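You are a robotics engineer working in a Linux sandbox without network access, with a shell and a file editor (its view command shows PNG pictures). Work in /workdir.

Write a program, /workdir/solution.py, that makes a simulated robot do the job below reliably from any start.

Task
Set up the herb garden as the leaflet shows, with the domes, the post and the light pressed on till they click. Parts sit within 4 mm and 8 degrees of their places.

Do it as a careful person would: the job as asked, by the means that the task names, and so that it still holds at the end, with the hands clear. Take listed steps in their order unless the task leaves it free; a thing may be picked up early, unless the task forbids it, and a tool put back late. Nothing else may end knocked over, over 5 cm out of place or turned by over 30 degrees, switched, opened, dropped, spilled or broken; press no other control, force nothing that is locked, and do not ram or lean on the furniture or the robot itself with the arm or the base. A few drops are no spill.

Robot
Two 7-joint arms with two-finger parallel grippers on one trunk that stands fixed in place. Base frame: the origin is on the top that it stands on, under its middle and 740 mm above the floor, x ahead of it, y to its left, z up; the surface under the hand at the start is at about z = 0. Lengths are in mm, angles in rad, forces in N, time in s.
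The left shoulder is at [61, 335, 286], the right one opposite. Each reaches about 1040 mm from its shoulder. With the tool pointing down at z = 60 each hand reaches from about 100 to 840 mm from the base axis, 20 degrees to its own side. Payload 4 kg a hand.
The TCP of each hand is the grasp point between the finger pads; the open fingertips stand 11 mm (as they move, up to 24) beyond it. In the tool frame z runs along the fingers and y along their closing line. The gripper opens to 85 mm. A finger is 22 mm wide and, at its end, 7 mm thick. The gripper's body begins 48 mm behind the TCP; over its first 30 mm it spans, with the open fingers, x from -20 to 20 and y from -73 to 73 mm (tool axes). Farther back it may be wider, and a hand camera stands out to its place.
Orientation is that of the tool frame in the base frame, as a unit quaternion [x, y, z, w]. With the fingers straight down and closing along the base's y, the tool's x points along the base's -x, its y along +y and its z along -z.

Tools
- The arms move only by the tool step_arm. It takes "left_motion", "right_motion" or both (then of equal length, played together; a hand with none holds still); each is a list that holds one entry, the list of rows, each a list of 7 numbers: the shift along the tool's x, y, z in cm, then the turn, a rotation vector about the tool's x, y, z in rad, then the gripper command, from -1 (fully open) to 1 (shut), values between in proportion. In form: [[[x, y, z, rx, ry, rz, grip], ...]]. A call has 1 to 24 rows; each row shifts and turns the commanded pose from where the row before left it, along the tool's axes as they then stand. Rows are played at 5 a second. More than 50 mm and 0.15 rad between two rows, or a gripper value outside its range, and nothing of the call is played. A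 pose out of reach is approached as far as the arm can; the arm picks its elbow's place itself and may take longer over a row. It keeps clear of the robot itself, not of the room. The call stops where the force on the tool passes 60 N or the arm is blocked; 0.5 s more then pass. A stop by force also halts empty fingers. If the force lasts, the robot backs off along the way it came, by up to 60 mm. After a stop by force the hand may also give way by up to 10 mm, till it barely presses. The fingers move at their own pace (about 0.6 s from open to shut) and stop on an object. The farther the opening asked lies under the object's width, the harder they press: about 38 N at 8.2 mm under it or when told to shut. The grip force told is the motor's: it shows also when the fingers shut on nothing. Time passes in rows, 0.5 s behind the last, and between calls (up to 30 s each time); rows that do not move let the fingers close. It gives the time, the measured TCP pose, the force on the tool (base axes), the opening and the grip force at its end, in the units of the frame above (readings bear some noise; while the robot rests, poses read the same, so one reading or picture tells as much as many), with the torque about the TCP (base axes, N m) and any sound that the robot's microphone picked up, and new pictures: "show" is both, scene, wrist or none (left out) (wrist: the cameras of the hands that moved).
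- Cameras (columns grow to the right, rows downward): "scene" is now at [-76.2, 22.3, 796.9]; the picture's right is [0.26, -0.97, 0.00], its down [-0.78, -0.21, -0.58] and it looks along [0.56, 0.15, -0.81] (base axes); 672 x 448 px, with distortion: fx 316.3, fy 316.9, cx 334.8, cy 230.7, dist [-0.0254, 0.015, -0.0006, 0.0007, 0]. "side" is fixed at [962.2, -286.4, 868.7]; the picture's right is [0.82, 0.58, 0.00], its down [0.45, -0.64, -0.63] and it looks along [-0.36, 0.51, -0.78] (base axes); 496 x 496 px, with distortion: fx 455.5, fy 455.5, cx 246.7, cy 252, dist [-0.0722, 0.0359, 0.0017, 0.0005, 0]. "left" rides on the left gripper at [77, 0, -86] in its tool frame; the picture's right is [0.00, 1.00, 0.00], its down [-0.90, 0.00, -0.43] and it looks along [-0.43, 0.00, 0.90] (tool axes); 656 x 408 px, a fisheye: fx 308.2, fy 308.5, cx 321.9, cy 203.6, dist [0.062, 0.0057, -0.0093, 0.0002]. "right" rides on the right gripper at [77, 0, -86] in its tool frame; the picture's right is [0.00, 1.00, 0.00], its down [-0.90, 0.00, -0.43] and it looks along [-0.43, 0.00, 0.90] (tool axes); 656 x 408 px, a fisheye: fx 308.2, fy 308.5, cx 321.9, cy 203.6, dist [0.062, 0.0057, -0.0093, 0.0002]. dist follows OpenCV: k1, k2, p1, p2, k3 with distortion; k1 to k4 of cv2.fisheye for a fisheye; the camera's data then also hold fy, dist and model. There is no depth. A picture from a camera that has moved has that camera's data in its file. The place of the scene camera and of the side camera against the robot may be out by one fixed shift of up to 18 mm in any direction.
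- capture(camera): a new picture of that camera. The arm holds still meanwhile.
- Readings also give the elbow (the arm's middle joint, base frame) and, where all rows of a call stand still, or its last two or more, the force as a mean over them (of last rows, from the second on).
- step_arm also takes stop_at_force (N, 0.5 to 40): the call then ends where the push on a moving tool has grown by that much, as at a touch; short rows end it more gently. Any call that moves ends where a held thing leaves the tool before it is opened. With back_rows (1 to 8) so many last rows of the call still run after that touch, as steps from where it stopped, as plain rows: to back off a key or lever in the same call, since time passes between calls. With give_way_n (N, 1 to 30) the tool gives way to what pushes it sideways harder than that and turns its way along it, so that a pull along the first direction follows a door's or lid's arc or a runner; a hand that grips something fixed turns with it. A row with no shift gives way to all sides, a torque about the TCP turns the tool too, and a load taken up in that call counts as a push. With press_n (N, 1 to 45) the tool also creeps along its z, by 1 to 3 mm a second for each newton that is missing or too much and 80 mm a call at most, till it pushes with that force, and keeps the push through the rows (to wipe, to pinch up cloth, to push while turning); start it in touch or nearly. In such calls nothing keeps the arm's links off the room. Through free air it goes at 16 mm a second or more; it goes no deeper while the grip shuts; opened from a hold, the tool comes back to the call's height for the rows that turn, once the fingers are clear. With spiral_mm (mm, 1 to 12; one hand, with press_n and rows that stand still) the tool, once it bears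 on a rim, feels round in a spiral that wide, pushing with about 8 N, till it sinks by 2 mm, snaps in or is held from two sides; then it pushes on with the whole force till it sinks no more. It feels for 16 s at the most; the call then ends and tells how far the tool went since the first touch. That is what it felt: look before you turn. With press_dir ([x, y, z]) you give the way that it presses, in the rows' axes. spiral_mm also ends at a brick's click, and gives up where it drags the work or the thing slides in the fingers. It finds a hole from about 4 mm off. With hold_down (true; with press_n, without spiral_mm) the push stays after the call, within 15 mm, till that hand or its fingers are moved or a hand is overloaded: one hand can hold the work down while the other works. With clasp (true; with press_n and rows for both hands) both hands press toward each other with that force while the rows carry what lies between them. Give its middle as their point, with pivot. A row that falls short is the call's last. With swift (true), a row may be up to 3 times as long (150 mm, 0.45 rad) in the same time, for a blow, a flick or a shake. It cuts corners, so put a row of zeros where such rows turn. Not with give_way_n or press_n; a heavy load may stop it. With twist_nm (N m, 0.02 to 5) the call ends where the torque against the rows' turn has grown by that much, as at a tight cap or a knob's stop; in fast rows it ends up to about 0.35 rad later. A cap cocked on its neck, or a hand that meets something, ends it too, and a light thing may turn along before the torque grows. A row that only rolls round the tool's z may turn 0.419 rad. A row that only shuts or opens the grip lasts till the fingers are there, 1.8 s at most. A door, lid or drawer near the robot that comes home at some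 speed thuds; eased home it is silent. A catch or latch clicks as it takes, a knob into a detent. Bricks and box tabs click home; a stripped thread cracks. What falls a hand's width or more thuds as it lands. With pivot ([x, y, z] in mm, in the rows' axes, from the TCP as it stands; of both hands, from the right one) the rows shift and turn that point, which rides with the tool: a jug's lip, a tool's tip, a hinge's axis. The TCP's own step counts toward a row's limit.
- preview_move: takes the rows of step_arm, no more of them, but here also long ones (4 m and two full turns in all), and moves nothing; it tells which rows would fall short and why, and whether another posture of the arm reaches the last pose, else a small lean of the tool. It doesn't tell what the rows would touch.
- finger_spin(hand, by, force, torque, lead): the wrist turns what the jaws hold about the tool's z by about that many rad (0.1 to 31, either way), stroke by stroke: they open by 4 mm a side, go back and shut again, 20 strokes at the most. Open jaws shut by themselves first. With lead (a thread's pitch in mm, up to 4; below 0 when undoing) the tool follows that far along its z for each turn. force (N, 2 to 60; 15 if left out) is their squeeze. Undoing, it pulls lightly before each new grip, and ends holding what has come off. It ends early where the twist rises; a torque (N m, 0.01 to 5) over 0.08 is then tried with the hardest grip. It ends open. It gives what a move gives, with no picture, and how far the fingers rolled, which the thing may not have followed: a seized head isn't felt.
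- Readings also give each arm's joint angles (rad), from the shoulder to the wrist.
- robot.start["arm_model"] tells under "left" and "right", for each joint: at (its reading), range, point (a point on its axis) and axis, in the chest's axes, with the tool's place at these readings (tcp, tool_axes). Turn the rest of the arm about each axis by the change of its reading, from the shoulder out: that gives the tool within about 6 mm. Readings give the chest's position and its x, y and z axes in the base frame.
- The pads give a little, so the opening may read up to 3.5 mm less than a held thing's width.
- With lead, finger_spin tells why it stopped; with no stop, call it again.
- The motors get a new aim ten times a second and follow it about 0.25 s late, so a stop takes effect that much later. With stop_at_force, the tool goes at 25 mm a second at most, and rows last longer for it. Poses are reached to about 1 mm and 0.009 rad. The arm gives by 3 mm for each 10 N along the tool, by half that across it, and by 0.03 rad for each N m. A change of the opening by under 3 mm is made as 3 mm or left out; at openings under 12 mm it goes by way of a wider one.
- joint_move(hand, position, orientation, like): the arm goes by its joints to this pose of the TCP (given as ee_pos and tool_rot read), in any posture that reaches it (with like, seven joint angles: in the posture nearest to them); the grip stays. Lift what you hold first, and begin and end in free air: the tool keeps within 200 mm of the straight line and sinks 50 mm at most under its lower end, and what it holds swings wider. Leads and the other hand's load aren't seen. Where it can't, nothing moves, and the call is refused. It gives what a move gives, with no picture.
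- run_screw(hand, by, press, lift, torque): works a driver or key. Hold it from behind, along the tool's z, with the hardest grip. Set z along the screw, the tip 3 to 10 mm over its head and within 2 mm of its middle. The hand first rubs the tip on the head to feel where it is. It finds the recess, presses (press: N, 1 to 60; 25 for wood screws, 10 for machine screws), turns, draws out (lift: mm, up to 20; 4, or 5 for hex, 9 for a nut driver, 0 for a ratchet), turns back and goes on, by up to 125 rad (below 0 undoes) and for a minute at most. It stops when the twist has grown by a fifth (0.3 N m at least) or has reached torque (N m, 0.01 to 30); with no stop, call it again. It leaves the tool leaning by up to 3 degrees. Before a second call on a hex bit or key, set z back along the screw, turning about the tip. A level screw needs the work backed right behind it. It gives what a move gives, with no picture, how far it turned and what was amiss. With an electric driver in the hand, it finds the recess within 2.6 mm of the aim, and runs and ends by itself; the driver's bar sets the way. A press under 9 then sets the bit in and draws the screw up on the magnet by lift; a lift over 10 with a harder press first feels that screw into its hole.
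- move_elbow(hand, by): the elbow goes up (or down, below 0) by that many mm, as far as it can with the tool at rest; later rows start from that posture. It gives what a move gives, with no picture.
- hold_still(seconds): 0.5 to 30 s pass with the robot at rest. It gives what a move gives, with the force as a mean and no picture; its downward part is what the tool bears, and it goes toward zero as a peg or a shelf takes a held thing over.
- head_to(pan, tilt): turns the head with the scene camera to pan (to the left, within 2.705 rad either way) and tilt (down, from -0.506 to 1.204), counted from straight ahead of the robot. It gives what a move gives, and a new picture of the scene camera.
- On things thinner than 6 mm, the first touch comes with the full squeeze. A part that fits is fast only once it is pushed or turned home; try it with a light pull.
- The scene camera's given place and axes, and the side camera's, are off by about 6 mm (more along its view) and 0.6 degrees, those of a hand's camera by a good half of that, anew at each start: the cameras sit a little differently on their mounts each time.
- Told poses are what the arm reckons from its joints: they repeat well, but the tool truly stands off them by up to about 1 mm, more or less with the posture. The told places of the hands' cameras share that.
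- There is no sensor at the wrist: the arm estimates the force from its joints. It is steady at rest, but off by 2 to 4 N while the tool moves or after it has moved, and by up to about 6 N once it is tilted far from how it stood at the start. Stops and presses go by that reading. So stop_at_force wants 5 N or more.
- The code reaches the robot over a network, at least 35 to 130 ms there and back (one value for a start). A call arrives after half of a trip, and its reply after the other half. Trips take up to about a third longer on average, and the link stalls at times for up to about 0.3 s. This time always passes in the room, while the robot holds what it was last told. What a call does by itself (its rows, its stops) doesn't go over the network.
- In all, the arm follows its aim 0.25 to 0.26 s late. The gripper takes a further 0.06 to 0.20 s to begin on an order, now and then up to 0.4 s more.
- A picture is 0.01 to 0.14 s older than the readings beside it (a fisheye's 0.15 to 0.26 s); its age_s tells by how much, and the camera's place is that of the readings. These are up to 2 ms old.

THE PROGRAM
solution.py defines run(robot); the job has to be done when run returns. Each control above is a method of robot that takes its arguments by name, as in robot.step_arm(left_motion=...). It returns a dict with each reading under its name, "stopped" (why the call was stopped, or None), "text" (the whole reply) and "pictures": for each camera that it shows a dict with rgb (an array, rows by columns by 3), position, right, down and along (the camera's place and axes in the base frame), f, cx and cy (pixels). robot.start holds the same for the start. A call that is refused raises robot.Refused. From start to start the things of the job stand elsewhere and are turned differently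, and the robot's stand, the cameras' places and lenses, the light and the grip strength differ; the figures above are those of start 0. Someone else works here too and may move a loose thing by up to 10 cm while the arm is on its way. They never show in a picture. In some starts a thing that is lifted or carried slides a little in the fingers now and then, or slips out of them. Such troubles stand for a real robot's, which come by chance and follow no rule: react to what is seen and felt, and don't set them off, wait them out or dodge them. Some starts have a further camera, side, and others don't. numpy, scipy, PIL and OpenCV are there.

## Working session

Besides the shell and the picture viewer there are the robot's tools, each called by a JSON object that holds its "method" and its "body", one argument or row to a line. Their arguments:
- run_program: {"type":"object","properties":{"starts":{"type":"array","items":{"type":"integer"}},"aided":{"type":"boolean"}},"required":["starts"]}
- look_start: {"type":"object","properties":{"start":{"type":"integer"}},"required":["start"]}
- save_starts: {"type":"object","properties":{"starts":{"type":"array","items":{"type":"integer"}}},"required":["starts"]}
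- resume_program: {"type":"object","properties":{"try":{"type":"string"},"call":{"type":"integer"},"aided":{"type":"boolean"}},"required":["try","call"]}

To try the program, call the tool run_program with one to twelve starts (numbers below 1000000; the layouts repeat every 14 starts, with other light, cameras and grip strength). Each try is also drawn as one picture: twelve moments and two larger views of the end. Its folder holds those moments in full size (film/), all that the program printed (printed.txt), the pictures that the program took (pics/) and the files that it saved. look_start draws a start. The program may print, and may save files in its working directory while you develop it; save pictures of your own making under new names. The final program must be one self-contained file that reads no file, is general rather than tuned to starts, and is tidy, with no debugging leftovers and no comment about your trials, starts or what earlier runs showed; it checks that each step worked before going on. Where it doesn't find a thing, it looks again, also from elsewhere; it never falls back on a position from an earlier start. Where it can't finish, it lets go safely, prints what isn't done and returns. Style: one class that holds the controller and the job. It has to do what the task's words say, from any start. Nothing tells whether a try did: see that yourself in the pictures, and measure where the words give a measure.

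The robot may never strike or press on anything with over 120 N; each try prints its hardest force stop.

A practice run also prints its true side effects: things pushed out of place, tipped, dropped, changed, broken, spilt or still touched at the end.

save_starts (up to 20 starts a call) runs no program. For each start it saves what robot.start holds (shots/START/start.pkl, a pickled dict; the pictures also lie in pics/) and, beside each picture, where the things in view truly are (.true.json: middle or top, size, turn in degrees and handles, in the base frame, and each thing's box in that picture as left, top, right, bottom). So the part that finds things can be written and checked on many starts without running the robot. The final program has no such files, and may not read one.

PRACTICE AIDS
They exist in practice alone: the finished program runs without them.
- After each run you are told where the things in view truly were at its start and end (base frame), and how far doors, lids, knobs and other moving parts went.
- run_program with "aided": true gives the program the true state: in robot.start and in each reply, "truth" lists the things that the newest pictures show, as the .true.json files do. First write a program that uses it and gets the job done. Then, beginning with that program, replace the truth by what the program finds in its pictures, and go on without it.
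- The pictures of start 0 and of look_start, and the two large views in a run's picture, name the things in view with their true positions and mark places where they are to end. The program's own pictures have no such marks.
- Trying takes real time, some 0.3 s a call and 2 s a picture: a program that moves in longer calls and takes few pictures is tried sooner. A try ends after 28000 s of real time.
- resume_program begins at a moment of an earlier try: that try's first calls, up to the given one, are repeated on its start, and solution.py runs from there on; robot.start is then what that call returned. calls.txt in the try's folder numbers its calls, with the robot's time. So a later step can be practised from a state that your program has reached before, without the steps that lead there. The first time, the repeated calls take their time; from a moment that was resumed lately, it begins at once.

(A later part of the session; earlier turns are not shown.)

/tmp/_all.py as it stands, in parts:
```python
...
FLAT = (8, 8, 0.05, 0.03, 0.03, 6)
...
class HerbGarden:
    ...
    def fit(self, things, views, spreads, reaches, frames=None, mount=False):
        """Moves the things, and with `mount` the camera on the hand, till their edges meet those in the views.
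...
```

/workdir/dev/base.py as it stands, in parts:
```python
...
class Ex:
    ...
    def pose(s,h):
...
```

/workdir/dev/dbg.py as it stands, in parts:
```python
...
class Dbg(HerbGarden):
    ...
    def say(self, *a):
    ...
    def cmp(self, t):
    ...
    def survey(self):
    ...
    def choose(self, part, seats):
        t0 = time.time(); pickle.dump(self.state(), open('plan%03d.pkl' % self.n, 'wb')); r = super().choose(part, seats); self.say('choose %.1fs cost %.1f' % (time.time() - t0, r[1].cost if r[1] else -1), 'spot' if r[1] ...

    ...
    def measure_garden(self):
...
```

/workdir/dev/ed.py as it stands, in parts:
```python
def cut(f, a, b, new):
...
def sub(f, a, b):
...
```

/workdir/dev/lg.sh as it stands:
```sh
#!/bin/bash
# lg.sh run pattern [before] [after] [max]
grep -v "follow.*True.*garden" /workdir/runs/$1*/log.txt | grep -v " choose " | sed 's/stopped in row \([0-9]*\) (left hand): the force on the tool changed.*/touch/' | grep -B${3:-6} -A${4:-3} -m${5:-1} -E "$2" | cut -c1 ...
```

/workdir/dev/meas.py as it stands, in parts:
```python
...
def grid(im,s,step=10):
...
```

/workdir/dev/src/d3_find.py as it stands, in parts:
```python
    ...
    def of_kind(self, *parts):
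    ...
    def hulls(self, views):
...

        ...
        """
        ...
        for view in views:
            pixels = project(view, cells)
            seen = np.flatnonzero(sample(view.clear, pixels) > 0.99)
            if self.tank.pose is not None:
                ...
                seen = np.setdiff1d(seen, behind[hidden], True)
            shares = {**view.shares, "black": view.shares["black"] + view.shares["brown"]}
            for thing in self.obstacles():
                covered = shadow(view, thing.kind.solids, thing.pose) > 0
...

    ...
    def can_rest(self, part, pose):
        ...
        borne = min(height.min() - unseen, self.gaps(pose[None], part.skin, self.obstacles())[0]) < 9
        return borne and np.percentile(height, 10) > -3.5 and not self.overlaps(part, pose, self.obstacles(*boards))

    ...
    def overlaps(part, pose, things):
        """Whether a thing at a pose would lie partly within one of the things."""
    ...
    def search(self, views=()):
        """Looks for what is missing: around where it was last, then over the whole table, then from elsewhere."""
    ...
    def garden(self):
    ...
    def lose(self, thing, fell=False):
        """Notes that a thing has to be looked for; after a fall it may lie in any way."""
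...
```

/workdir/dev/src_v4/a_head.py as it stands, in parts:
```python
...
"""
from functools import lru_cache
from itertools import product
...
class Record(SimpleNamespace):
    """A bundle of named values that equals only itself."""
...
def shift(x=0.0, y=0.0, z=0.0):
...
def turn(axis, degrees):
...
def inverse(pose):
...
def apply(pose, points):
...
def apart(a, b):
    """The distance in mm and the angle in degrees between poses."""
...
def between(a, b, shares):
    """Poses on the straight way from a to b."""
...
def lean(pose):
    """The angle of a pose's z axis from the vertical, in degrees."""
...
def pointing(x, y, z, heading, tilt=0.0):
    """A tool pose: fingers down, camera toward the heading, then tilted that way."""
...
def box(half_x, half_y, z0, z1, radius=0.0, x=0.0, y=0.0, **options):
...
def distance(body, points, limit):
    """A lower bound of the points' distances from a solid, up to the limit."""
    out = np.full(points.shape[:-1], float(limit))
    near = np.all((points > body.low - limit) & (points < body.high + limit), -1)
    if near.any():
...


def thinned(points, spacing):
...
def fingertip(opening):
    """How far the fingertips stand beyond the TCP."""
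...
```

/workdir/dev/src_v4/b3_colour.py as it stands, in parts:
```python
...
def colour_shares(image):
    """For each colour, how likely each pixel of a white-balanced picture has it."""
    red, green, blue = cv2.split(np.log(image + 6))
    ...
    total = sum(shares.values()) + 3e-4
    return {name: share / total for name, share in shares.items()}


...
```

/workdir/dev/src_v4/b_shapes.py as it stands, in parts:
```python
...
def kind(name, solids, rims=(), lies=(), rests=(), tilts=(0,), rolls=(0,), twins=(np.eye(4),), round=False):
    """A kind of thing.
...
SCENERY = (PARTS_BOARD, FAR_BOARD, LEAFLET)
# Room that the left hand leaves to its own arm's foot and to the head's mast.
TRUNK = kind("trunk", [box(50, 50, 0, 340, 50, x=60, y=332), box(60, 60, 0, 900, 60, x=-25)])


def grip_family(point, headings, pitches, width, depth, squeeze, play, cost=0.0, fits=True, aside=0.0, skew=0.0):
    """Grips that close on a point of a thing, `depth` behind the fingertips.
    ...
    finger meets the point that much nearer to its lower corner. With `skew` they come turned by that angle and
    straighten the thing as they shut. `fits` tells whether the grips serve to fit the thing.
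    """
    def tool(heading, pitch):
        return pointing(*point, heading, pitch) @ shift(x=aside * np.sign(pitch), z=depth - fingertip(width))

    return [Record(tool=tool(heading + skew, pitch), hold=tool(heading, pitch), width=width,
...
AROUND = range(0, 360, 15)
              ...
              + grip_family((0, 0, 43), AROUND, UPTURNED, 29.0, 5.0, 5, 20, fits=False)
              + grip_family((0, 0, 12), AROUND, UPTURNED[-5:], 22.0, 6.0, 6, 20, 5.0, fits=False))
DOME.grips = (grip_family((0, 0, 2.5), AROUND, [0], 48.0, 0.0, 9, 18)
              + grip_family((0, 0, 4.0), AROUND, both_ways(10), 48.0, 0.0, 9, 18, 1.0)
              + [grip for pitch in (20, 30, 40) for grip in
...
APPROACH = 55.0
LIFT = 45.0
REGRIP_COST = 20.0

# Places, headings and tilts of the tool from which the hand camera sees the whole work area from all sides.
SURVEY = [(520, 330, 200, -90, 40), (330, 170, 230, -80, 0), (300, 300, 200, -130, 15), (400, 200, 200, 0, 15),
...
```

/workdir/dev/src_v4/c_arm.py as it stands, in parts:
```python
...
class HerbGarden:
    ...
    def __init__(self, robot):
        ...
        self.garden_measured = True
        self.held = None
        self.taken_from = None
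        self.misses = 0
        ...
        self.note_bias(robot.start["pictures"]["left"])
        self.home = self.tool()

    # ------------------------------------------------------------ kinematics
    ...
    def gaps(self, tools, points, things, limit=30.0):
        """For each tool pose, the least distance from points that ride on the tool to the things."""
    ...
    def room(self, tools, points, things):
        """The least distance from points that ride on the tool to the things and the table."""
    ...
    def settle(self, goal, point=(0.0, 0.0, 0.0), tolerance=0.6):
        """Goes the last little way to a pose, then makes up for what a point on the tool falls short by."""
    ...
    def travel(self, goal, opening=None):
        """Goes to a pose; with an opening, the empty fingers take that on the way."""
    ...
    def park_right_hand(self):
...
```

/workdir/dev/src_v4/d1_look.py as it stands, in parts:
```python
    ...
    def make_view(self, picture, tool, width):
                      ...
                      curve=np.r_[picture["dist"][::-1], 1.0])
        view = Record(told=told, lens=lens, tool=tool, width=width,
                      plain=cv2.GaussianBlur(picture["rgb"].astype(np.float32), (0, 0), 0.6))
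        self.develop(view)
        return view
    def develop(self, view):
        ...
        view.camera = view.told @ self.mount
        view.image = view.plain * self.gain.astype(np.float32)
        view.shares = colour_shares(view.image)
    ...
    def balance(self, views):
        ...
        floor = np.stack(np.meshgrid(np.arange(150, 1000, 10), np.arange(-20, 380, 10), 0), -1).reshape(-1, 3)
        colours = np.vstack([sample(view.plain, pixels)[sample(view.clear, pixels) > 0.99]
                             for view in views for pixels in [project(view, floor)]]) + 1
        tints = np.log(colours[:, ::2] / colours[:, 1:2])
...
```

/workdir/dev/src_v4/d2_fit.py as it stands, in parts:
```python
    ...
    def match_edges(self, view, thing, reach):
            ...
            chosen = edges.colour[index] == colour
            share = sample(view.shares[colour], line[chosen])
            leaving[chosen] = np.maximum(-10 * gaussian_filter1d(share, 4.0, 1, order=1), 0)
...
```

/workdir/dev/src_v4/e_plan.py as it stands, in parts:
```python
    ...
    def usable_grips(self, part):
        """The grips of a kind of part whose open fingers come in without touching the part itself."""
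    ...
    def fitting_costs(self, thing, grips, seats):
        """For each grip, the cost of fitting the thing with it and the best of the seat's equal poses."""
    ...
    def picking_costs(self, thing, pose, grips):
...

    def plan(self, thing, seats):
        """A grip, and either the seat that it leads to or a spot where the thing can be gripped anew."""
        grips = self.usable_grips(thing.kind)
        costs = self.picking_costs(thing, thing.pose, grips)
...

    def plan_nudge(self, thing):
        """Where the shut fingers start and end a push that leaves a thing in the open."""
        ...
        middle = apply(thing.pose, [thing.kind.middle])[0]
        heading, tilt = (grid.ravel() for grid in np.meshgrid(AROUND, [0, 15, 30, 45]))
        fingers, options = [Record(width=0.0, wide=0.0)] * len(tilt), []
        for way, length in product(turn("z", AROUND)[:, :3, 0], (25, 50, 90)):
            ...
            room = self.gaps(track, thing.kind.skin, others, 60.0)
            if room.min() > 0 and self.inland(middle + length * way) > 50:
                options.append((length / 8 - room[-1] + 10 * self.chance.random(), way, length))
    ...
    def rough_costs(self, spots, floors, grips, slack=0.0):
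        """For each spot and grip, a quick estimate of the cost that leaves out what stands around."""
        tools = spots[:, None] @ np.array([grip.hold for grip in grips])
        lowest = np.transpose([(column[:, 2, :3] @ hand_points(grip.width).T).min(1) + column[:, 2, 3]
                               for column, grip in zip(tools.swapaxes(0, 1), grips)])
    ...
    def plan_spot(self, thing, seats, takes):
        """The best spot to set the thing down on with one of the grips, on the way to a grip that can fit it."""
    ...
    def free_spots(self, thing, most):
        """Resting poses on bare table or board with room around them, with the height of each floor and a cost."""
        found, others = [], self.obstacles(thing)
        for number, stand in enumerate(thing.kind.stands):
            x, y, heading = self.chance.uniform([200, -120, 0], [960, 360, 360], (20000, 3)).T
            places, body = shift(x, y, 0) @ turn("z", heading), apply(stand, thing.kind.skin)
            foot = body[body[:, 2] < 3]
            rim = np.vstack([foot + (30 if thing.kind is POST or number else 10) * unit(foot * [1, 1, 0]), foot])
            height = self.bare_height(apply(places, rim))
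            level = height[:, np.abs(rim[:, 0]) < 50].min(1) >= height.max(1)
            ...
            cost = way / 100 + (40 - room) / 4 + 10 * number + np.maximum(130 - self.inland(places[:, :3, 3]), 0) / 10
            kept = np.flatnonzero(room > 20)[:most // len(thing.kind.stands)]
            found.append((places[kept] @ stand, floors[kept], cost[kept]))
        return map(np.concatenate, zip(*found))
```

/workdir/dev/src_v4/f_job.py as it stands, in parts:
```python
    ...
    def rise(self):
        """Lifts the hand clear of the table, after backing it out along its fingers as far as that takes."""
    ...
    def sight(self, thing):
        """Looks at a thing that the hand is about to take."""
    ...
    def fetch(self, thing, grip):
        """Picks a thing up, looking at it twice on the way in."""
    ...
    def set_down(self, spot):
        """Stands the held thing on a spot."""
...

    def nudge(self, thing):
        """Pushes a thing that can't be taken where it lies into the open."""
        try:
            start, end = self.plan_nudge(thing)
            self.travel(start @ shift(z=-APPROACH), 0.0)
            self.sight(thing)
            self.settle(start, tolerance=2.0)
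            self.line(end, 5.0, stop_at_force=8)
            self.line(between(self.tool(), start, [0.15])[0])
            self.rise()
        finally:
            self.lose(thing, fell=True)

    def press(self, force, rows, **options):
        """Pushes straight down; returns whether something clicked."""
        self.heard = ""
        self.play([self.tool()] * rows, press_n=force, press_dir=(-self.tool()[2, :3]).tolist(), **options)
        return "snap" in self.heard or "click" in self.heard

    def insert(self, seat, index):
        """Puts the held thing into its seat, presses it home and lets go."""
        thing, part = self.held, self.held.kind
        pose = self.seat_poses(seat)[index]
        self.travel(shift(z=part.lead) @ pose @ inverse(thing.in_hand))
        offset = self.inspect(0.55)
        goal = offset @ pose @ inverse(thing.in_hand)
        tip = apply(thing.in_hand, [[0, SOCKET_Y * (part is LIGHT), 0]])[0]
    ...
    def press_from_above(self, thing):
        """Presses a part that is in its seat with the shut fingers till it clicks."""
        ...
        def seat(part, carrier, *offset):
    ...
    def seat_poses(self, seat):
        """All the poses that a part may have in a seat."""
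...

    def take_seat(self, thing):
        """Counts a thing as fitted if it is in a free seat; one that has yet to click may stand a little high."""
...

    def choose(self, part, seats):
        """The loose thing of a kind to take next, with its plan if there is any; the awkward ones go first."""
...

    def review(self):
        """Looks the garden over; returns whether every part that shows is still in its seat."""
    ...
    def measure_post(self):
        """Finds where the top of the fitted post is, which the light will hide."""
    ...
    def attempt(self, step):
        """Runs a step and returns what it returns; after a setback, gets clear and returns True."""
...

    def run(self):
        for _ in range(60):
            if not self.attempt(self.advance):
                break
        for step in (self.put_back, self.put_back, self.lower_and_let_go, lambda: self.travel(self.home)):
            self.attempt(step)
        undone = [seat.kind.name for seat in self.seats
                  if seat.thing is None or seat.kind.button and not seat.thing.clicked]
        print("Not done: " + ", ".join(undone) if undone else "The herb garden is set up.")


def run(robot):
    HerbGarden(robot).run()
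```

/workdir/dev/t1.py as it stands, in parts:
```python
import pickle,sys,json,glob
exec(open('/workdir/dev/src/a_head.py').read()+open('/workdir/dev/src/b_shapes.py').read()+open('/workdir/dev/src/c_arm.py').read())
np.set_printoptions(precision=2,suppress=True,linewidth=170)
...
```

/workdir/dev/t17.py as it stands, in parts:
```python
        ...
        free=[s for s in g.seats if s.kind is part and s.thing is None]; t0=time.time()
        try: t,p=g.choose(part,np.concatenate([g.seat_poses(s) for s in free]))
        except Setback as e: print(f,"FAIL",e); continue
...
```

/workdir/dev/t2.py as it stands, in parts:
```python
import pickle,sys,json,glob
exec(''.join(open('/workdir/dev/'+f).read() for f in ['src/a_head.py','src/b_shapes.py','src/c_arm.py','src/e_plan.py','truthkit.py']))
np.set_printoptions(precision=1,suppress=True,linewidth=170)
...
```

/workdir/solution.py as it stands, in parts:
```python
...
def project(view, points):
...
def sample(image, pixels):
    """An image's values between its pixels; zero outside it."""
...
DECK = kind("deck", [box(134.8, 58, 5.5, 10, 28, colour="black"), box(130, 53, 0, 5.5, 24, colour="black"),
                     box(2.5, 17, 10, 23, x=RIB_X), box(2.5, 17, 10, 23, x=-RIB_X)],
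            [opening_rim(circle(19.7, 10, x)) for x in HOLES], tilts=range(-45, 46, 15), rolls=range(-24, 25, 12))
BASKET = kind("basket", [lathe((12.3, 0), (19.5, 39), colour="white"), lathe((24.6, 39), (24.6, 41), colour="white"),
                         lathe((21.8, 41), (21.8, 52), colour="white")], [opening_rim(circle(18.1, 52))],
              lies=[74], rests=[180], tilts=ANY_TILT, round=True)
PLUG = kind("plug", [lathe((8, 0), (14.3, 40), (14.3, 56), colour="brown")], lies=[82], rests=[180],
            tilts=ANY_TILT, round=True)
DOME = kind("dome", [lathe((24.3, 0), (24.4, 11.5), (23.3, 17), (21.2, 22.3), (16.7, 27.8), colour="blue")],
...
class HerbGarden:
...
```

```bash
cd /workdir; W=190 dev/lg.sh 028_start57 "Setback" 5 14; echo; W=190 dev/lg.sh 028_start51 "Setback" 8 5; echo;  W=190 dev/lg.sh 028_start54 "Setback" 5 10 3; echo; W=190 dev/lg.sh 028_start61 "Setback" 12 8 2
```

```text
 285.2   in hand v48 agree 0.87/26 w 28.3 [ 0.4  0.  -0. ] [ 0.3  0.4 -0.1] plug at [577.4 214.2 144. ] tilt 0.6 yaw -31.7 | err [ 1.  -1.2  0. ] true tilt 0 yaw -173
 289.4      {'stop_at_force': 7} off [-0.4 -0.   9.9] F [1.2 0.7 1.7] w 28.3   
 294.4   follow v50 True agree 0.85->0.87/14 moved [ 0.2  0.  -0.1] 0.7 plug at [576.2 215.   74. ] tilt 0.7 yaw -31.7 | err [ 0.8 -1.4 -0. ] true tilt 0 yaw -170
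 294.4 FETCH plug at [292.9 294.5  38. ] tilt 0.0 yaw 25.9 | err [ 0.5 -0.9 -0. ] true tilt 0 yaw 104 grip at [ 5.3 -3.  65.7] lean 20 head -4 w 29.0
 299.5   follow v51 False agree 0.17->0.17/29 moved [0. 0. 0.] 0.0 plug at [292.9 294.5  38. ] tilt 0.0 yaw 25.9 | err [ 0.5 57.1 15. ] true tilt 82 yaw 141
Setback: moved: plug
 327.0   follow v55 False agree 0.41->0.41/10 moved [0. 0. 0.] 0.0 plug at [596.7 131.   74. ] tilt 0.0 yaw 58.4 | err [ 21.2 -85.4  -0. ] true tilt 0 yaw -170
 327.0   follow v55 False agree 0.22->0.22/71 moved [0. 0. 0.] 0.0 plug at [292.9 294.5  38. ] tilt 0.0 yaw 25.9 | err [ 0.5 57.1 15. ] true tilt 82 yaw 141
 327.0 find_missing 4 views up to v55 True ['plug at [292.2 236.   22.6] tilt 80.7 yaw -176.0 | err [-0.3 -1.4 -0.4] true tilt 82 yaw 141']
 327.0 NUDGE plug at [292.2 236.   22.6] tilt 80.7 yaw -176.0 | err [-0.3 -1.4 -0.4] true tilt 82 yaw 141
Setback: no grip reaches the plug
 354.1   follow v59 False agree 0.35->0.35/6 moved [0. 0. 0.] 0.0 plug at [596.7 131.   74. ] tilt 0.0 yaw 58.4 | err [ 21.2 -85.4  -0. ] true tilt 0 yaw -170
 354.1 find_missing 4 views up to v59 True ['plug at [292.4 235.6  23.1] tilt 81.7 yaw -176.1 | err [-0.  -1.8  0. ] true tilt 82 yaw 141']
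 354.1 NUDGE plug at [292.4 235.6  23.1] tilt 81.7 yaw -176.1 | err [-0.  -1.8  0. ] true tilt 82 yaw 141
Setback: no grip reaches the plug
 407.7   follow v63 False agree 0.38->0.38/14 moved [0. 0. 0.] 0.0 plug at [596.7 131.   74. ] tilt 0.0 yaw 58.4 | err [ 21.2 -85.4  -0. ] true tilt 0 yaw -170
 407.7 find_missing 4 views up to v63 True ['plug at [292.2 235.7  22.5] tilt 81.3 yaw -176.0 | err [-0.2 -1.8 -0.5] true tilt 82 yaw 141']
 407.7 NUDGE plug at [292.2 235.7  22.5] tilt 81.3 yaw -176.0 | err [-0.2 -1.8 -0.5] true tilt 82 yaw 141
Setback: no grip reaches the plug
 462.1   follow v67 False agree 0.32->0.32/6 moved [0. 0. 0.] 0.0 plug at [596.7 131.   74. ] tilt 0.0 yaw 58.4 | err [ 21.2 -85.4  -0. ] true tilt 0 yaw -170

 133.1      {'press_n': 3} off [ 0.5 -0.6  0.1] F [0.6 1.6 1.3] w 4.8   
 138.5   follow v17 True agree 0.83->0.85/134 moved [-0.1  0.3 -0.9] 0.7 deck at [557.2 212.8  82.8] tilt 0.7 yaw -55.3 | err [-0.5 -0.4 -1.3] true tilt 0 yaw -55
 153.0   follow v20 True agree 0.75->0.74/600 moved [ 0.8  0.6 -0. ] 0.1 tank at [571.5 222.8  39. ] tilt 0.0 yaw -55.3 | err [ 0.8  0.6 -0. ] true tilt 0 yaw -55
 153.0 garden tank 0.66/220 deck 0.79/380
 153.0 FETCH light at [1012.3  238.7   21. ] tilt 0.0 yaw -99.2 | err [-0.4  0.5 -0. ] true tilt 0 yaw -99 grip at [-0.  54.1 24.7] lean 56 head -9 w 38.0
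 161.3   follow v21 True agree 0.90->0.91/67 moved [-0.2 -0.4 -0. ] 0.1 light at [1012.1  238.3   21. ] tilt 0.0 yaw -99.3 | err [-0.6  0.1 -0. ] true tilt 0 yaw -99
 165.1   follow v22 True agree 0.89->0.89/41 moved [ 0.   0.1 -0. ] 0.1 light at [1012.1  238.3   21. ] tilt 0.1 yaw -99.3 | err [-0.6  0.1 -0. ] true tilt 0 yaw -99
 171.1      {} [1028.2  234.8   45.1] F [-1.3  1.   0.2] w 38.0  stopped in row 4 (left hand): the arm was blocked; the commanded pose is now the measured  
Setback: stopped in row 4 (left hand): the arm was blocked; the commanded pose is now the measured one
 176.5 SETDOWN [812.  248.9  10. ] -96
 192.1   in hand v23 agree 0.86/28 w 38.0 [-0.3 -0.  -0.1] [-0.  -0.1 -0.6] light at [840.1 245.9  57.5] tilt 0.9 yaw -95.3 | err [-0.5  0.7 -0.6] true tilt 1 yaw -95
 195.6      {'stop_at_force': 5} [867.7 243.2  35.2] F [-1.5  1.3  4. ] w 38.0   
 202.0   follow v24 True agree 0.93->0.94/76 moved [-0.4 -0.2  0. ] 0.1 light at [843.2 245.7  21. ] tilt 0.0 yaw -95.9 | err [-0.5 -0.4 -0. ] true tilt 0 yaw -96
 202.0 FETCH basket at [362.6 104.8  36. ] tilt 0.0 yaw 35.0 | err [-0.   0.6 -0. ] true tilt 0 yaw -180 grip at [ 0.   0.  67.1] lean 0 head -40 w 43.5

 620.7   follow v78 True agree 0.83->0.85/45 moved [ 0.2 -0.2  0.8] 0.3 dome at [658.6 188.2 100.1] tilt 0.3 yaw -135.1 | err [-0.2 -0.2 -0.9] true tilt 0 yaw -114
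 620.7 FETCH post at [168.5 202.3  23.8] tilt 89.7 yaw 0.4 | err [-0.3 -1.1 -0.3] true tilt 90 yaw 0 grip at [  0.   14.2 145.2] lean 20 head -90 w 24
 633.3   follow v79 True agree 0.66->0.70/81 moved [ 1.4 -0.4  0.1] 0.3 post at [169.4 201.9  23.8] tilt 89.8 yaw 0.0 | err [ 0.6 -1.5 -0.3] true tilt 90 yaw 0
 637.2   follow v80 True agree 0.71->0.71/80 moved [-0.1  0.1  0.2] 0.1 post at [169.3 202.   23.7] tilt 89.9 yaw -0.0 | err [ 0.5 -1.4 -0.3] true tilt 90 yaw 0
 643.0      {} [169.2 155.9  83.6] F [ 0.2  1.4 -0.6] w 0.0  stopped in row 4 (left hand): the held thing left the tool; the commanded pose is now the  
Setback: stopped in row 4 (left hand): the held thing left the tool; the commanded pose is now the measured one
 674.9   follow v84 False agree 0.29->0.29/32 moved [0. 0. 0.] 0.0 post at [572.6 115.3 149.5] tilt 0.0 yaw -180.0 | err [404.8 -85.1 125.5] true tilt 90 yaw 1
 674.9   follow v84 False agree 0.16->0.16/277 moved [0. 0. 0.] 0.0 post at [169.1 201.6  69.6] tilt 90.1 yaw -0.0 | err [ 1.3  1.3 45.5] true tilt 90 yaw 1
 674.9 find_missing 4 views up to v84 True ['post at [167.5 199.4  24.2] tilt 89.7 yaw 0.8 | err [-0.3 -1.   0.2] true tilt 90 yaw 1']
 674.9 FETCH post at [167.5 199.4  24.2] tilt 89.7 yaw 0.8 | err [-0.3 -1.   0.2] true tilt 90 yaw 1 grip at [  0.   14.2 100.2] lean 20 head -90 w 24
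 711.0   follow v85 True agree 0.67->0.73/96 moved [0.9 0.2 0.2] 0.3 post at [168.  199.6  24.2] tilt 89.8 yaw 0.6 | err [ 0.2 -0.7  0.1] true tilt 90 yaw 1
 715.1   follow v86 True agree 0.72->0.73/86 moved [0.1 0.5 0. ] 0.1 post at [168.1 200.1  24.1] tilt 89.9 yaw 0.5 | err [ 0.3 -0.3  0. ] true tilt 90 yaw 1
 721.9   in hand v87 agree 0.68/60 w 22.0 [0.7 1.8 0.8] [ 6.8 -1.5 -2. ] post at [167.9 200.   67.2] tilt 91.4 yaw 0.0 | err [ 1.1 -0.4  0.2] true tilt 90 yaw 0
 721.9 SETDOWN [640.3  55.2   0. ] 105
 736.5   in hand v88 agree 0.80/65 w 22.0 [ 0.  -1.6  0.1] [-7.   0.6  2.3] post at [640.6  55.2 143.5] tilt 0.5 yaw 97.7 | err [ 1.8 -0.1  2.4] true tilt 1 yaw 99
 736.5   follow v88 True agree 0.26->0.74/75 moved [2.6 1.6 1.1] 0.1 light at [828.  231.1  21.7] tilt 0.1 yaw 110.8 | err [2.2 1.7 0.6] true tilt 0 yaw 111
 740.6   in hand v89 agree 0.79/66 w 22.0 [0.5 0.1 0.3] [ 0.4  0.6 -0.2] post at [641.4  55.5 108.1] tilt 0.9 yaw 105.5 | err [1.6 0.1 3.1] true tilt 1 yaw 106
 740.6   follow v89 True agree 0.27->0.61/63 moved [1.8 1.5 1. ] 0.0 light at [827.2 230.9  21.5] tilt 0.1 yaw 110.7 | err [1.4 1.6 0.5] true tilt 0 yaw 111
 744.9      {'stop_at_force': 5} [624.8  51.  102.9] F [ 3.1 -0.5 -1.6] w 22.0  touch
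 750.6   follow v90 True agree 0.75->0.76/101 moved [-1.1 -0.4  0. ] 0.8 post at [638.8  54.8  99.5] tilt 0.1 yaw 105.8 | err [ 3.   0.4 -0.5] true tilt 0 yaw 106
 750.6 FETCH post at [638.8  54.8  99.5] tilt 0.1 yaw 105.8 | err [ 3.   0.4 -0.5] true tilt 0 yaw 106 grip at [ -0.   -0.  199.1] lean 0 head -74 w 14.0
Setback: no clear way for the arm
 756.8 FETCH post at [638.8  54.8  99.5] tilt 0.1 yaw 105.8 | err [ 3.   0.4 -0.5] true tilt 0 yaw 106 grip at [  3.8   0.  198.4] lean 20 head 106 w 14.0
 763.4   follow v91 True agree 0.47->0.82/56 moved [-2.3 -0.5 -0. ] 1.0 post at [636.5  54.4  99.5] tilt 0.1 yaw 106.8 | err [ 0.7  0.  -0.6] true tilt 0 yaw 106
 763.4   follow v91 False agree 0.78->0.78/56 moved [0. 0. 0.] 0.0 post at [636.5  54.4  99.5] tilt 0.1 yaw -73.2 | err [ 0.7  0.  -0.6] true tilt 0 yaw 106
 767.5   follow v92 True agree 0.82->0.82/63 moved [ 0.3 -0.1 -0. ] 0.3 post at [636.8  54.3  99.5] tilt 0.1 yaw 107.2 | err [ 1.  -0.1 -0.6] true tilt 0 yaw 106
 767.5   follow v92 False agree 0.78->0.78/63 moved [0. 0. 0.] 0.0 post at [636.8  54.3  99.5] tilt 0.1 yaw -72.8 | err [ 1.  -0.1 -0.6] true tilt 0 yaw 106
 777.7   in hand v93 agree 0.83/50 w 13.2 [-0.2 -0.   0. ] [-0.  -0.1 -0.2] post at [636.7  54.2 144.5] tilt 0.1 yaw 107.8 | err [ 0.9 -0.1 -0.5] true tilt 0 yaw 108
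 777.7 INSERT post 10 lean 20 head 180
 789.9   in hand v94 agree 0.82/51 w 12.8 [-0.1  0.1  0.1] [-0.2  0.3  0. ] post at [572.4 115.4 203.7] tilt 0.5 yaw -180.0 | err [ 0.6  1.1 -1.3] true tilt 0 yaw 180
 798.3      {'stop_at_force': 7} off [0.9 1.5 1.1] F [ 1.7  2.3 -0.2] w 12.8  touch
 800.4      {'press_n': 30} off [ 7.4  0.7 -1.1] F [-5.6  5.2 29. ] w 13.2 heard: snap  
--
 867.9   follow v103 None agree 0.82->0.82/37 moved [0. 0. 0.] 0.0 garden
 867.9   follow v103 True agree 0.82->0.96/138 moved [ 0.3 -0.9 -1.6] 0.5 light at [573.4 158.4 240.7] tilt 0.3 yaw 179.7 | err [ 0.6  0.1 -1.3] true tilt 1 yaw 180
 892.7   follow v106 True agree 0.73->0.74/1074 moved [-0.2 -0.6 -0. ] 0.1 tank at [573.3 173.4  38.4] tilt 0.0 yaw 180.0 | err [ 0.5  0.  -0.7] true tilt 0 yaw -180
 892.7 garden tank 0.72/158 deck 0.88/261 post 0.75/37 light 0.63/313 basket 0.81/28 plug 0.00/0 dome 0.72/52 basket 0.80/38 plug 0.00/0 dome 0.66/75 basket 0.67/38 plug 0.00/0 dome 0.74/75
 892.7 review True
Setback: a pose is out of reach
The herb garden is set up.

 545.6   follow v73 True agree 0.73->0.75/86 moved [-0.   2.1  0.1] 0.1 post at [155.4 188.7  23.1] tilt 90.1 yaw 2.7 | err [-0.7  0.8 -0.9] true tilt 90 yaw 3
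 555.4   in hand v74 agree 0.69/64 w 22.0 [0.7 0.4 0.8] [-0.7 -1.1 -0. ] post at [153.8 188.5  66.7] tilt 91.2 yaw 3.1 | err [-0.2  0.6 -1.3] true tilt 90 yaw 3
 555.4 SETDOWN [708.8 159.   10. ] 9
 568.9   in hand v75 agree 0.75/65 w 22.0 [0.4 0.  0.5] [ 0.7  0.  -0.4] post at [709.5 158.1 154.4] tilt 0.1 yaw 9.1 | err [ 0.4 -2.8 -0.7] true tilt 1 yaw 11
 573.2   in hand v76 agree 0.75/64 w 22.0 [0.1 0.2 0.3] [-0.3 -0.5  0. ] post at [708.6 159.1 117.5] tilt 0.5 yaw 8.2 | err [ 0.5 -2.7 -0.6] true tilt 1 yaw 10
 577.8      {'stop_at_force': 5} [706.4 178.6 111. ] F [-0.9 -2.   6.2] w 22.0   
 584.0   follow v77 True agree 0.71->0.75/97 moved [ 0.7  0.  -0. ] 1.9 post at [709.3 158.2 109.5] tilt 0.1 yaw 10.4 | err [ 1.3 -1.7 -0.6] true tilt 0 yaw 11
 584.0 FETCH post at [709.3 158.2 109.5] tilt 0.1 yaw 10.4 | err [ 1.3 -1.7 -0.6] true tilt 0 yaw 11 grip at [ -1.9   0.  198.9] lean 10 head 10 w 14.0
 593.4   follow v78 True agree 0.62->0.70/30 moved [-0.1  1.4 -0. ] 0.3 post at [709.3 159.6 109.5] tilt 0.1 yaw 10.8 | err [ 1.2 -0.3 -0.6] true tilt 0 yaw 11
 593.4   follow v78 False agree 0.65->0.65/29 moved [0. 0. 0.] 0.0 post at [709.3 159.6 109.5] tilt 0.1 yaw -169.2 | err [ 1.2 -0.3 -0.6] true tilt 0 yaw 11
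 597.4   follow v79 True agree 0.69->0.69/37 moved [-0.4 -0.2 -0. ] 0.8 post at [708.9 159.4 109.5] tilt 0.1 yaw 11.5 | err [ 0.9 -0.5 -0.6] true tilt 0 yaw 11
 597.4   follow v79 False agree 0.63->0.63/36 moved [0. 0. 0.] 0.0 post at [708.9 159.4 109.5] tilt 0.1 yaw -168.5 | err [ 0.9 -0.5 -0.6] true tilt 0 yaw 11
Setback: the post slipped out
 640.6   follow v84 False agree 0.35->0.35/230 moved [0. 0. 0.] 0.0 post at [608.6 209.5 149.5] tilt 0.0 yaw -87.5 | err [-97.4  47.6  39.5] true tilt 0 yaw 12
 640.6   follow v84 False agree 0.47->0.47/277 moved [0. 0. 0.] 0.0 post at [708.5 159.4 155. ] tilt 0.2 yaw 11.3 | err [ 2.4 -2.5 44.9] true tilt 0 yaw 12
 640.6 find_missing 4 views up to v84 True ['post at [706.8 161.4  99.5] tilt 0.0 yaw 10.8 | err [  0.8  -0.5 -10.5] true tilt 0 yaw 12']
 640.6 FETCH post at [706.8 161.4  99.5] tilt 0.0 yaw 10.8 | err [  0.8  -0.5 -10.5] true tilt 0 yaw 12 grip at [ -3.8  -0.  198.4] lean 20 head -169 w 14.0
 676.9   follow v85 True agree 0.80->0.81/53 moved [ 1.2 -0.2 -0. ] 0.1 post at [708.  161.3  99.5] tilt 0.0 yaw 10.7 | err [  2.   -0.6 -10.5] true tilt 0 yaw 12
 676.9   follow v85 False agree 0.79->0.79/53 moved [0. 0. 0.] 0.0 post at [708.  161.3  99.5] tilt 0.0 yaw -169.3 | err [  2.   -0.6 -10.5] true tilt 0 yaw 12
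 681.2   follow v86 True agree 0.82->0.84/60 moved [0.8 0.4 0. ] 0.1 post at [708.9 161.6  99.5] tilt 0.0 yaw 10.7 | err [  2.9  -0.3 -10.5] true tilt 0 yaw 12
 681.2   follow v86 False agree 0.84->0.84/60 moved [0. 0. 0.] 0.0 post at [708.9 161.6  99.5] tilt 0.0 yaw -169.3 | err [  2.9  -0.3 -10.5] true tilt 0 yaw 12
 691.5   in hand v87 agree 0.85/49 w 13.2 [-0.1  0.1  0.1] [ 0.1 -1.   0.1] post at [710.2 161.3 143.8] tilt 1.1 yaw 10.5 | err [  4.2   0.5 -11.3] true tilt 1 yaw 11
 691.5 INSERT post 10 lean 19 head 93
 703.6   in hand v88 agree 0.80/49 w 13.2 [ 0.3  0.1 -0. ] [ 0.1 -0.  -0. ] post at [608.8 210.7 204.9] tilt 0.2 yaw -87.8 | err [  0.8  -4.1 -10.1] true tilt 1 yaw -88
 707.9      {'stop_at_force': 7} off [-0.1 -0.4 17.8] F [-0.7 -1.2  0.6] w 13.2  touch
 710.3      {'press_n': 10} off [ 0.1 -0.5 17.7] F [-2.  -1.5 10.2] w 13.2   
 727.4      {'press_n': 12, 'spiral_mm': 4} off [ 2.3 -2.2 17.5] F [ 0.8 -2.2  8. ] w 13.2   
 729.1      {'press_n': 3} off [-0.7 -0.5 17.6] F [ 0.6 -1.1  3.5] w 13.2   
Setback: the post doesn't go in
 756.5   follow v91 True agree 0.71->0.72/598 moved [ 0.2 -1.1 -0. ] 0.1 tank at [551.4 205.9  39. ] tilt 0.0 yaw -87.6 | err [ 0.4 -1.  -0. ] true tilt 0 yaw -88
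 756.5 garden tank 0.72/177 deck 0.76/204 basket 0.58/30 plug 0.00/0 dome 0.59/25 basket 0.72/15 plug 0.00/0 dome 0.66/59 basket 0.78/30 plug 0.00/0 dome 0.62/57
 756.5 INSERT post 10 lean 19 head 92
 768.3   in hand v92 agree 0.78/49 w 12.7 [-0.1  0.  -0. ] [-0.1 -1.2  0.1] post at [609.2 206.7 205.5] tilt 1.1 yaw -87.7 | err [ 0.1 -3.1 -6.5] true tilt 1 yaw -87
 776.1      {'stop_at_force': 7} off [-1.   0.2 -3.4] F [-0.5 -2.8 -1. ] w 12.7   
 778.1      {'press_n': 30} off [ 1.2 -1.7 -6. ] F [-3.5 -4.3 28.9] w 13.2 heard: snap  
 779.7      {'press_n': 3} off [ 0.4 -1.8 -6.1] F [ 2.1 -4.5  2.7] w 12.7   
 784.7   follow v93 True agree 0.70->0.75/51 moved [ 0.6 -0.2 -0.2] 0.3 post at [608.2 208.6 149.1] tilt 0.0 yaw -88.0 | err [ 0.2 -1.3 -0.9] true tilt 0 yaw -87
```

```bash
cd /workdir; python - <<'E'
exec(open('dev/ed.py').read())
# memory
sub('b3_colour.py','"""For each colour, how likely each pixel of a white-balanced picture has it."""','"""For each colour, how likely each pixel of a white-balanced picture has it, from 0 to 255."""')
sub('b3_colour.py','{name: share / total for name','{name: np.round(255 * share / total).astype(np.uint8) for name')
sub('d2_fit.py','share = sample(view.shares[colour], line[chosen])','share = sample(view.shares[colour], line[chosen]) / 255')
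sub('d3_find.py','''            shares = {**view.shares, "black": view.shares["black"] + view.shares["brown"]}
''','''            shares = {colour: share / np.float32(255) for colour, share in view.shares.items()}
            shares["black"] += shares["brown"]
''')
sub('d3_find.py','            pixels = project(view, cells)\n','            pixels = np.vstack([project(view, some).astype(np.float32) for some in np.array_split(cells, 40)])\n')
sub('d1_look.py','''        view = Record(told=told, lens=lens, tool=tool, width=width,
                      plain=cv2.GaussianBlur(picture["rgb"].astype(np.float32), (0, 0), 0.6))
''','''        view = Record(told=told, lens=lens, tool=tool, width=width, plain=picture["rgb"])
''')
sub('d1_look.py','view.image = view.plain * self.gain.astype(np.float32)','view.image = cv2.GaussianBlur((view.plain * self.gain).astype(np.float32), (0, 0), 0.6)')
sub('d1_look.py','''        colours = np.vstack([sample(view.plain, pixels)[sample(view.clear, pixels) > 0.99]
                             for view in views for pixels in [project(view, floor)]]) + 1''','''        colours = np.vstack([sample(view.image, pixels)[sample(view.clear, pixels) > 0.99]
                             for view in views for pixels in [project(view, floor)]]) / self.gain + 1''')
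sub('a_head.py','''    out = np.full(points.shape[:-1], float(limit))
    near =''','''    if points.size > 60000 and len(points) > 1:
        return np.concatenate([distance(body, half, limit) for half in np.array_split(points, 2)])
    out = np.full(points.shape[:-1], float(limit))
    near =''')
sub('e_plan.py','''            foot = body[body[:, 2] < 3]
''','''            foot = body[body[:, 2] < 3]
            foot = thinned(foot, 1 + len(foot) / 8)
''')
# rest
sub('d3_find.py','''        return borne and np.percentile(height, 10) > -3.5 and not self.overlaps(part, pose, self.obstacles(*boards))''',
'''        sunk = min(np.percentile(height, 10), np.median(height[points[:, 2] < points[:, 2].min() + 4])) < -3.5
        return borne and not sunk and not self.overlaps(part, pose, self.obstacles(*boards))''')
E
dev/mk.sh; python - <<'E'
import sys; sys.path.insert(0,'/workdir')
from solution import *
for k in (DECK,BASKET,PLUG,DOME,POST,LIGHT):
    for s in k.stands:
        b=apply(s,k.skin); f=b[b[:,2]<3]; print(k.name,len(f),len(thinned(f,1+len(f)/8)))
E
python dev/t22.py 028_start60
```

```text
deck 108 52
basket 16 16
basket 10 10
plug 8 8
plug 20 20
dome 24 24
dome 10 10
post 12 12
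light 98 48
import 117.2578125
develop 119 -> 126 (now 126)
develop 126 -> 132 (now 133)
develop 132 -> 140 (now 140)
develop 140 -> 147 (now 147)
develop 147 -> 154 (now 154)
develop 154 -> 161 (now 161)
develop 161 -> 168 (now 168)
develop 168 -> 174 (now 175)
develop 175 -> 181 (now 182)
develop 181 -> 188 (now 188)
develop 188 -> 195 (now 195)
loaded 195.26171875
hulls 211 -> 267 (now 245)
hulls 267 -> 279 (now 279)
hulls 279 -> 288 (now 269)
hulls 288 -> 313 (now 289)
survey 313.66015625 232.26953125 41.505592823028564
deck 313.66015625 232.37890625 0.0631406307220459
bare_height 320 -> 481 (now 276)
free_spots 314 -> 481 (now 233)
light 481.2421875 233.46484375 1.4629590511322021
basket 481.2421875 233.46484375 0.39191317558288574
plug 481.2421875 236.234375 2.280975103378296
dome 481.2421875 236.2578125 1.5433485507965088
rough_costs 481 -> 581 (now 206)
plan 481 -> 581 (now 206)
post 581.13671875 205.63671875 2.5101630687713623
```

```bash
cd /workdir; python - <<'E'
exec(open('dev/ed.py').read())
sub('e_plan.py','''        tools = spots[:, None] @ np.array([grip.hold for grip in grips])
''','''        if len(grips) > 1 and len(spots) * len(grips) > 20000:
            return np.hstack([self.rough_costs(spots, floors, half, slack)
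                              for half in (grips[:len(grips) // 2], grips[len(grips) // 2:])])
        tools = spots[:, None] @ np.array([grip.hold for grip in grips])
''')
sub('e_plan.py','''        for number, stand in enumerate(thing.kind.stands):
            x, y, heading = self.chance.uniform([200, -120, 0], [960, 360, 360], (20000, 3)).T
''','''        for (number, stand), _ in product(enumerate(thing.kind.stands), range(5)):
            x, y, heading = self.chance.uniform([200, -120, 0], [960, 360, 360], (4000, 3)).T
''')
sub('e_plan.py','''            kept = np.flatnonzero(room > 20)[:most // len(thing.kind.stands)]
''','''            kept = np.flatnonzero(room > 20)[:most // len(thing.kind.stands) // 5]
''')
sub('e_plan.py','''        found, others = [], self.obstacles(thing)
''','''        found, others = [], self.obstacles(thing)
        if self.crowded not in (None, thing) and not self.crowded.seated and self.crowded.pose is not None:
            others.append(Record(kind=ELBOW_ROOM, pose=shift(*self.crowded.pose[:2, 3])))
''')
sub('b_shapes.py','''TRUNK = kind("trunk", [box(50, 50, 0, 340, 50, x=60, y=332), box(60, 60, 0, 900, 60, x=-25)])
''','''TRUNK = kind("trunk", [box(50, 50, 0, 340, 50, x=60, y=332), box(60, 60, 0, 900, 60, x=-25)])
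# Room that is left free round a part for the hand to get at it.
ELBOW_ROOM = kind("elbow room", [box(110, 110, 0, 100, 110)])
''')
sub('c_arm.py','''        self.held = None
        self.taken_from''','''        self.crowded = None
        self.held = None
        self.taken_from''')
sub('c_arm.py','''        self.home = self.tool()
''','')
# axial grips
sub('b_shapes.py','''def grip_family(point, headings, pitches, width, depth, squeeze, play, cost=0.0, fits=True, aside=0.0, skew=0.0):''',
'''def grip_family(point, headings, pitches, width, depth, squeeze, play, cost=0.0, fits=True, aside=0.0, skew=0.0,
                roll=0.0):''')
sub('b_shapes.py','''straighten the thing as they shut. `fits` tells whether the grips serve to fit the thing.
''','''straighten the thing as they shut. A `roll` of 90 degrees has them close along the thing's z axis. `fits` tells
    whether the grips serve to fit the thing.
''')
sub('b_shapes.py','''        return pointing(*point, heading, pitch) @ shift(x=aside * np.sign(pitch), z=depth - fingertip(width))
''','''        return (shift(*point) @ turn("z", heading) @ turn("x", roll) @ pointing(0, 0, 0, 0, pitch)
                @ shift(x=aside * np.sign(pitch), z=depth - fingertip(width)))
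''')
sub('b_shapes.py','''22.0, 6.0, 6, 20, 5.0, fits=False))''','''22.0, 6.0, 6, 20, 5.0, fits=False)
              + [grip for roll in (90, -90) for grip in
                 grip_family((0, 0, 28), AROUND, [0], 56.0, 4.5, 5, 16, 10.0, fits=False, roll=roll)])''')
# nudge
sub('e_plan.py','''            if room.min() > 0 and self.inland''','''            if room.min() > min(at_first, 1) - 1 and self.inland''')
sub('e_plan.py','''        heading, tilt = (grid.ravel() for grid in np.meshgrid(AROUND, [0, 15, 30, 45]))
''','''        at_first = self.gaps(shift(z=3) @ thing.pose[None], thing.kind.skin, others)[0]
        heading, tilt = (grid.ravel() for grid in np.meshgrid(AROUND, [0, 15, 30, 45]))
''')
sub('e_plan.py','''    def plan(self, thing, seats):
        """A grip, and either the seat that it leads to or a spot where the thing can be gripped anew."""
''','''    def plan(self, thing):
        """A grip that leads to a free seat, or else one that leads to a spot where the thing can be gripped anew."""
        seats = self.free_poses(thing.kind)
''')
sub('e_plan.py','''    def plan_nudge(self, thing):''','''    def plan_clearing(self, thing):
        """A loose neighbour that keeps the hand from a thing, and a grip to take that one away with."""
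        grips = self.usable_grips(thing.kind)
        for other in self.obstacles(thing, *self.garden(), *self.of_kind(*SCENERY))[:-1]:
            if self.gaps(thing.pose[None], thing.kind.skin, [other], 80.0)[0] < 80:
                pose, other.pose = other.pose, None
                helps = np.isfinite(self.picking_costs(thing, thing.pose, grips)).any()
                other.pose = pose
                with suppress(Setback):
                    if helps:
                        return other, self.plan(other).grip
        return None

    def plan_nudge(self, thing):''')
sub('a_head.py','from functools import lru_cache','from contextlib import suppress\nfrom functools import lru_cache')
cut('f_job.py','    def nudge(self, thing):','    def press(self','''    def nudge(self, thing):
        """Pushes a thing that can't be taken where it lies into the open."""
        start, end = self.plan_nudge(thing)
        self.travel(start @ shift(z=-APPROACH), 0.0)
        self.sight(thing)
        try:
            self.settle(start, tolerance=2.0)
            self.line(end, 5.0, stop_at_force=8)
            self.line(between(self.tool(), start, [0.15])[0])
            self.rise()
        finally:
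            self.lose(thing, fell=True)

    def make_room(self, thing):
        """Gets a thing within the hand's reach: takes a neighbour away, or else pushes the thing."""
        self.crowded = thing
        clearing = self.plan_clearing(thing)
        if clearing:
            return self.fetch(*clearing)
        try:
            self.nudge(thing)
        except Setback:
            self.lose(thing, fell=True)
            raise

''')
sub('f_job.py','''    def take_seat(self''','''    def free_seats(self, part):
        return [seat for seat in self.seats if seat.kind is part and seat.thing is None]

    def free_poses(self, part):
        return np.concatenate([self.seat_poses(seat) for seat in self.free_seats(part)])

    def due(self):
        """The kind of part that comes next in the leaflet."""
        return next((seat.kind for seat in self.seats if seat.thing is None), None)

    def take_seat(self''')
cut('f_job.py','    def choose(self','    def review(self','''    def choose(self, part):
        """The loose thing of a kind to take next, with its plan if there is any; the awkward ones go first."""
        loose, plans = [thing for thing in self.of_kind(part) if not thing.seated], []
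        for thing in sorted(loose, key=lambda thing: -lean(thing.pose)):
            with suppress(Setback):
                plans.append((thing, self.plan(thing)))
                if plans[-1][1].spot is None:
                    return plans[-1]
        return plans[0] if plans else (loose[self.chance.integers(len(loose))], None)

    def take_next(self):
        """Picks up the next part. The light is moved into reach early, while the arm can still pass low."""
        early = self.due() is BASKET and not self.light_in_reach
        thing, plan = self.choose(LIGHT if early else self.due())
        if early and (plan is None or plan.spot is None):
            self.light_in_reach = True
        elif plan is None:
            self.make_room(thing)
        else:
            if thing.kind is LIGHT and plan.spot is None:
                self.measure_post()
            self.fetch(thing, plan.grip)

    def deliver(self):
        """Takes the held thing to a free seat, or else to a spot where it can be gripped anew."""
        thing = self.held
        measured = Record(**{**vars(self.grip), "hold": inverse(thing.in_hand)})
        free, poses = self.free_seats(thing.kind), self.free_poses(thing.kind)
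        if self.grip.fits and thing.kind is self.due() and self.misses < 2:
            for grip in [measured] + [self.grip] * int(max(apart(measured.hold, self.grip.hold)) < 3.5):
                cost, which = self.fitting_costs(thing, [grip], poses)
                if np.isfinite(cost[0]):
                    number, index = divmod(which[0], len(poses) // len(free))
                    return self.insert(free[number], index)
        try:
            spot = self.plan_spot(thing, poses, [(0.0, measured)]).spot
        except Setback:
            self.set_down(self.taken_from)
            raise
        self.set_down(spot)

    def advance(self):
        """Does the next piece of the job; returns False once there is none."""
        if self.table is None:
            self.park_right_hand()
            self.survey()
        if any(thing.pose is None for thing in self.things):
            self.search()
        if not self.garden_measured:
            views = self.measure_garden()
            if len(self.garden()) == 2:
                self.fit(self.garden(), views, [FLAT, FLAT], (2.5, 2))
            self.garden_measured = True
        for thing in self.things:
            if not thing.seated and thing is not self.held:
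                self.take_seat(thing)
        unpressed = [thing for thing in self.garden()[1:] if thing.kind.button and not thing.clicked]
        if self.held:
            self.deliver()
        elif unpressed:
            self.press_from_above(unpressed[0])
        elif self.due():
            self.take_next()
        else:
            return not self.review()
        return True

''')
cut('f_job.py','    def run(self):','def run(robot)','''    def run(self):
        best = tries = 0
        while tries < 25 and self.attempt(self.advance):
            tries = 0 if len(self.garden()) > best else tries + 1
            best = max(best, len(self.garden()))
        for step in (self.put_back, self.put_back, self.lower_and_let_go, lambda: self.travel(PARKED)):
            self.attempt(step)
        undone = [seat.kind.name for seat in self.seats
                  if seat.thing is None or seat.kind.button and not seat.thing.clicked]
        print("Not done: " + ", ".join(undone) if undone else "The herb garden is set up.")


''')
sub('b_shapes.py','REGRIP_COST = 20.0\n','REGRIP_COST = 20.0\nPARKED = pointing(470, 420, 400, -45)\n')
sub('/workdir/dev/dbg.py','def choose(self, part, seats):','def choose(self, part):')
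sub('/workdir/dev/dbg.py','super().choose(part, seats)','super().choose(part)')
sub('/workdir/dev/dbg.py','''    def review(self):''','''    def make_room(self, thing):
        self.say('MAKE ROOM', self.cmp(thing)); super().make_room(thing)

    def review(self):''')
E
dev/mk.sh; grep -n "choose\|\.plan(" dev/*.py | cut -c1-150; sed -i 's/g.choose(part,np.concatenate(\[g.seat_poses(s) for s in free\]))/g.choose(part)/' dev/t22.py; python dev/t22.py 028_start60 | tail -12; grep -n "def restore" -A14 dev/kit.py
```

```text
dev/dbg.py:90:    def choose(self, part):
dev/dbg.py:91:        t0 = time.time(); pickle.dump(self.state(), open('plan%03d.pkl' % self.n, 'wb')); r = super().choose(part); self.say('choose %.1
dev/t14.py:7:        try: p=g.plan(L,g.seat_poses(g.seats[-1]))
dev/t14.py:16:    try: p=g.plan(L,g.seat_poses(g.seats[-1])); print('   finally cost %.0f'%p.cost, p.spot is None)
dev/t16.py:18:        try: p=g.plan(t,np.concatenate([g.seat_poses(s) for s in free]))
dev/t17.py:11:        try: t,p=g.choose(part,np.concatenate([g.seat_poses(s) for s in free]))
dev/t2.py:26:                try: p=g.plan(th,seats)
dev/t22.py:23:    g.choose(part,np.concatenate([g.seat_poses(s) for s in free])); print(part.name,rss(),cur(),time.time()-t0)
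dev/t3.py:17:        p=g.plan(L,seats); print('  ',p.cost,desc(L.pose@p.grip.tool),'->',None if p.spot is None else desc(p.spot@p.grip.tool),round(tim
dev/t3.py:18:        if p.spot is not None: L.pose=p.spot; p=g.plan(L,seats); print('  ',p.cost,desc(L.pose@p.grip.tool),'->',desc(seats[0]@p.grip.too
dev/x1.py:37:        seats=self.tank.pose@shift(z=72)@turn('z',np.array([0,180])); p=self.plan(deck,seats); self.pick(deck,p.grip,'deck'); self.setdow
dev/x1.py:39:        p=self.plan(light,seats); print(p)
dev/x1.py:42:        p=self.plan(post,seats); self.pick(post,p.grip,'post1'); self.setdown(post,p.grip,p.spot,'post1')
dev/x1.py:43:        p=self.plan(post,seats); self.pick(post,p.grip,'post2')
dev/x1.py:52:        p=self.plan(light,seats); print(p.spot); self.pick(light,p.grip,'light2')
loaded 195.3671875
hulls 211 -> 267 (now 245)
hulls 267 -> 279 (now 279)
hulls 279 -> 288 (now 270)
hulls 288 -> 313 (now 289)
survey 313.859375 232.421875 44.96173620223999
deck 313.859375 232.53125 0.06920051574707031
light 313.859375 246.62890625 1.3002667427062988
basket 313.859375 246.62890625 0.40856027603149414
plug 313.859375 246.67578125 2.3603882789611816
dome 313.859375 246.69921875 1.6039481163024902
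post 313.859375 248.48828125 2.2040951251983643
61:def restore(d,n):
62-    r=pickle.load(open(f'{d}/v{n:03d}.pkl','rb')); st=r['state']
63-    g=new(pickle.load(open(d+'/start.pkl','rb')))
64-    g.mount,g.gain,g.table,g.reply,g.calibrated=st['mount'],st['gain'],st['table'],st['reply'],True
65-    for t,u in zip(g.things,st['things']):
66-        for k in ('pose','last','in_hand','seated','clicked','fell'): setattr(t,k,u.get(k))
67-    if len(st['things'])<16: g.things[-1].pose=shift(570,-2,0)
68-    g.held=g.things[st['held']] if st['held'] is not None else None
69-    for s,i in zip(g.seats,st['seats']): s.thing=g.things[i] if i is not None else None
70-    g.grip=Record(**st['grip']) if st['grip'] else None; g.opening=st['opening']
71-    g.biases=[st['bias']] if 'bias' in st else [r['pictures']['left']['position']-apply(r['tool'],[CAMERA])[0]]
72-    return g,g.make_view(r['pictures']['left'],g.tool(),r['w']),r
73:def restore_plan(d,n):
74-    st=pickle.load(open(f'{d}/plan{n:03d}.pkl','rb'))
75-    g=new(pickle.load(open(d+'/start.pkl','rb')))
76-    g.mount,g.gain,g.table,g.reply,g.calibrated=st['mount'],st['gain'],st['table'],st['reply'],True
77-    for t,u in zip(g.things,st['things']):
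78-        for k in ('pose','last','in_hand','seated','clicked','fell'): setattr(t,k,u.get(k))
79-    if len(st['things'])<16: g.things[-1].pose=shift(570,-2,0)
80-    g.held=g.things[st['held']] if st['held'] is not None else None
81-    for s,i in zip(g.seats,st['seats']): s.thing=g.things[i] if i is not None else None
82-    g.grip=Record(**st['grip']) if st['grip'] else None; g.opening=st['opening']; g.biases=[st.get('bias',np.zeros(3))]
83-    return g
```

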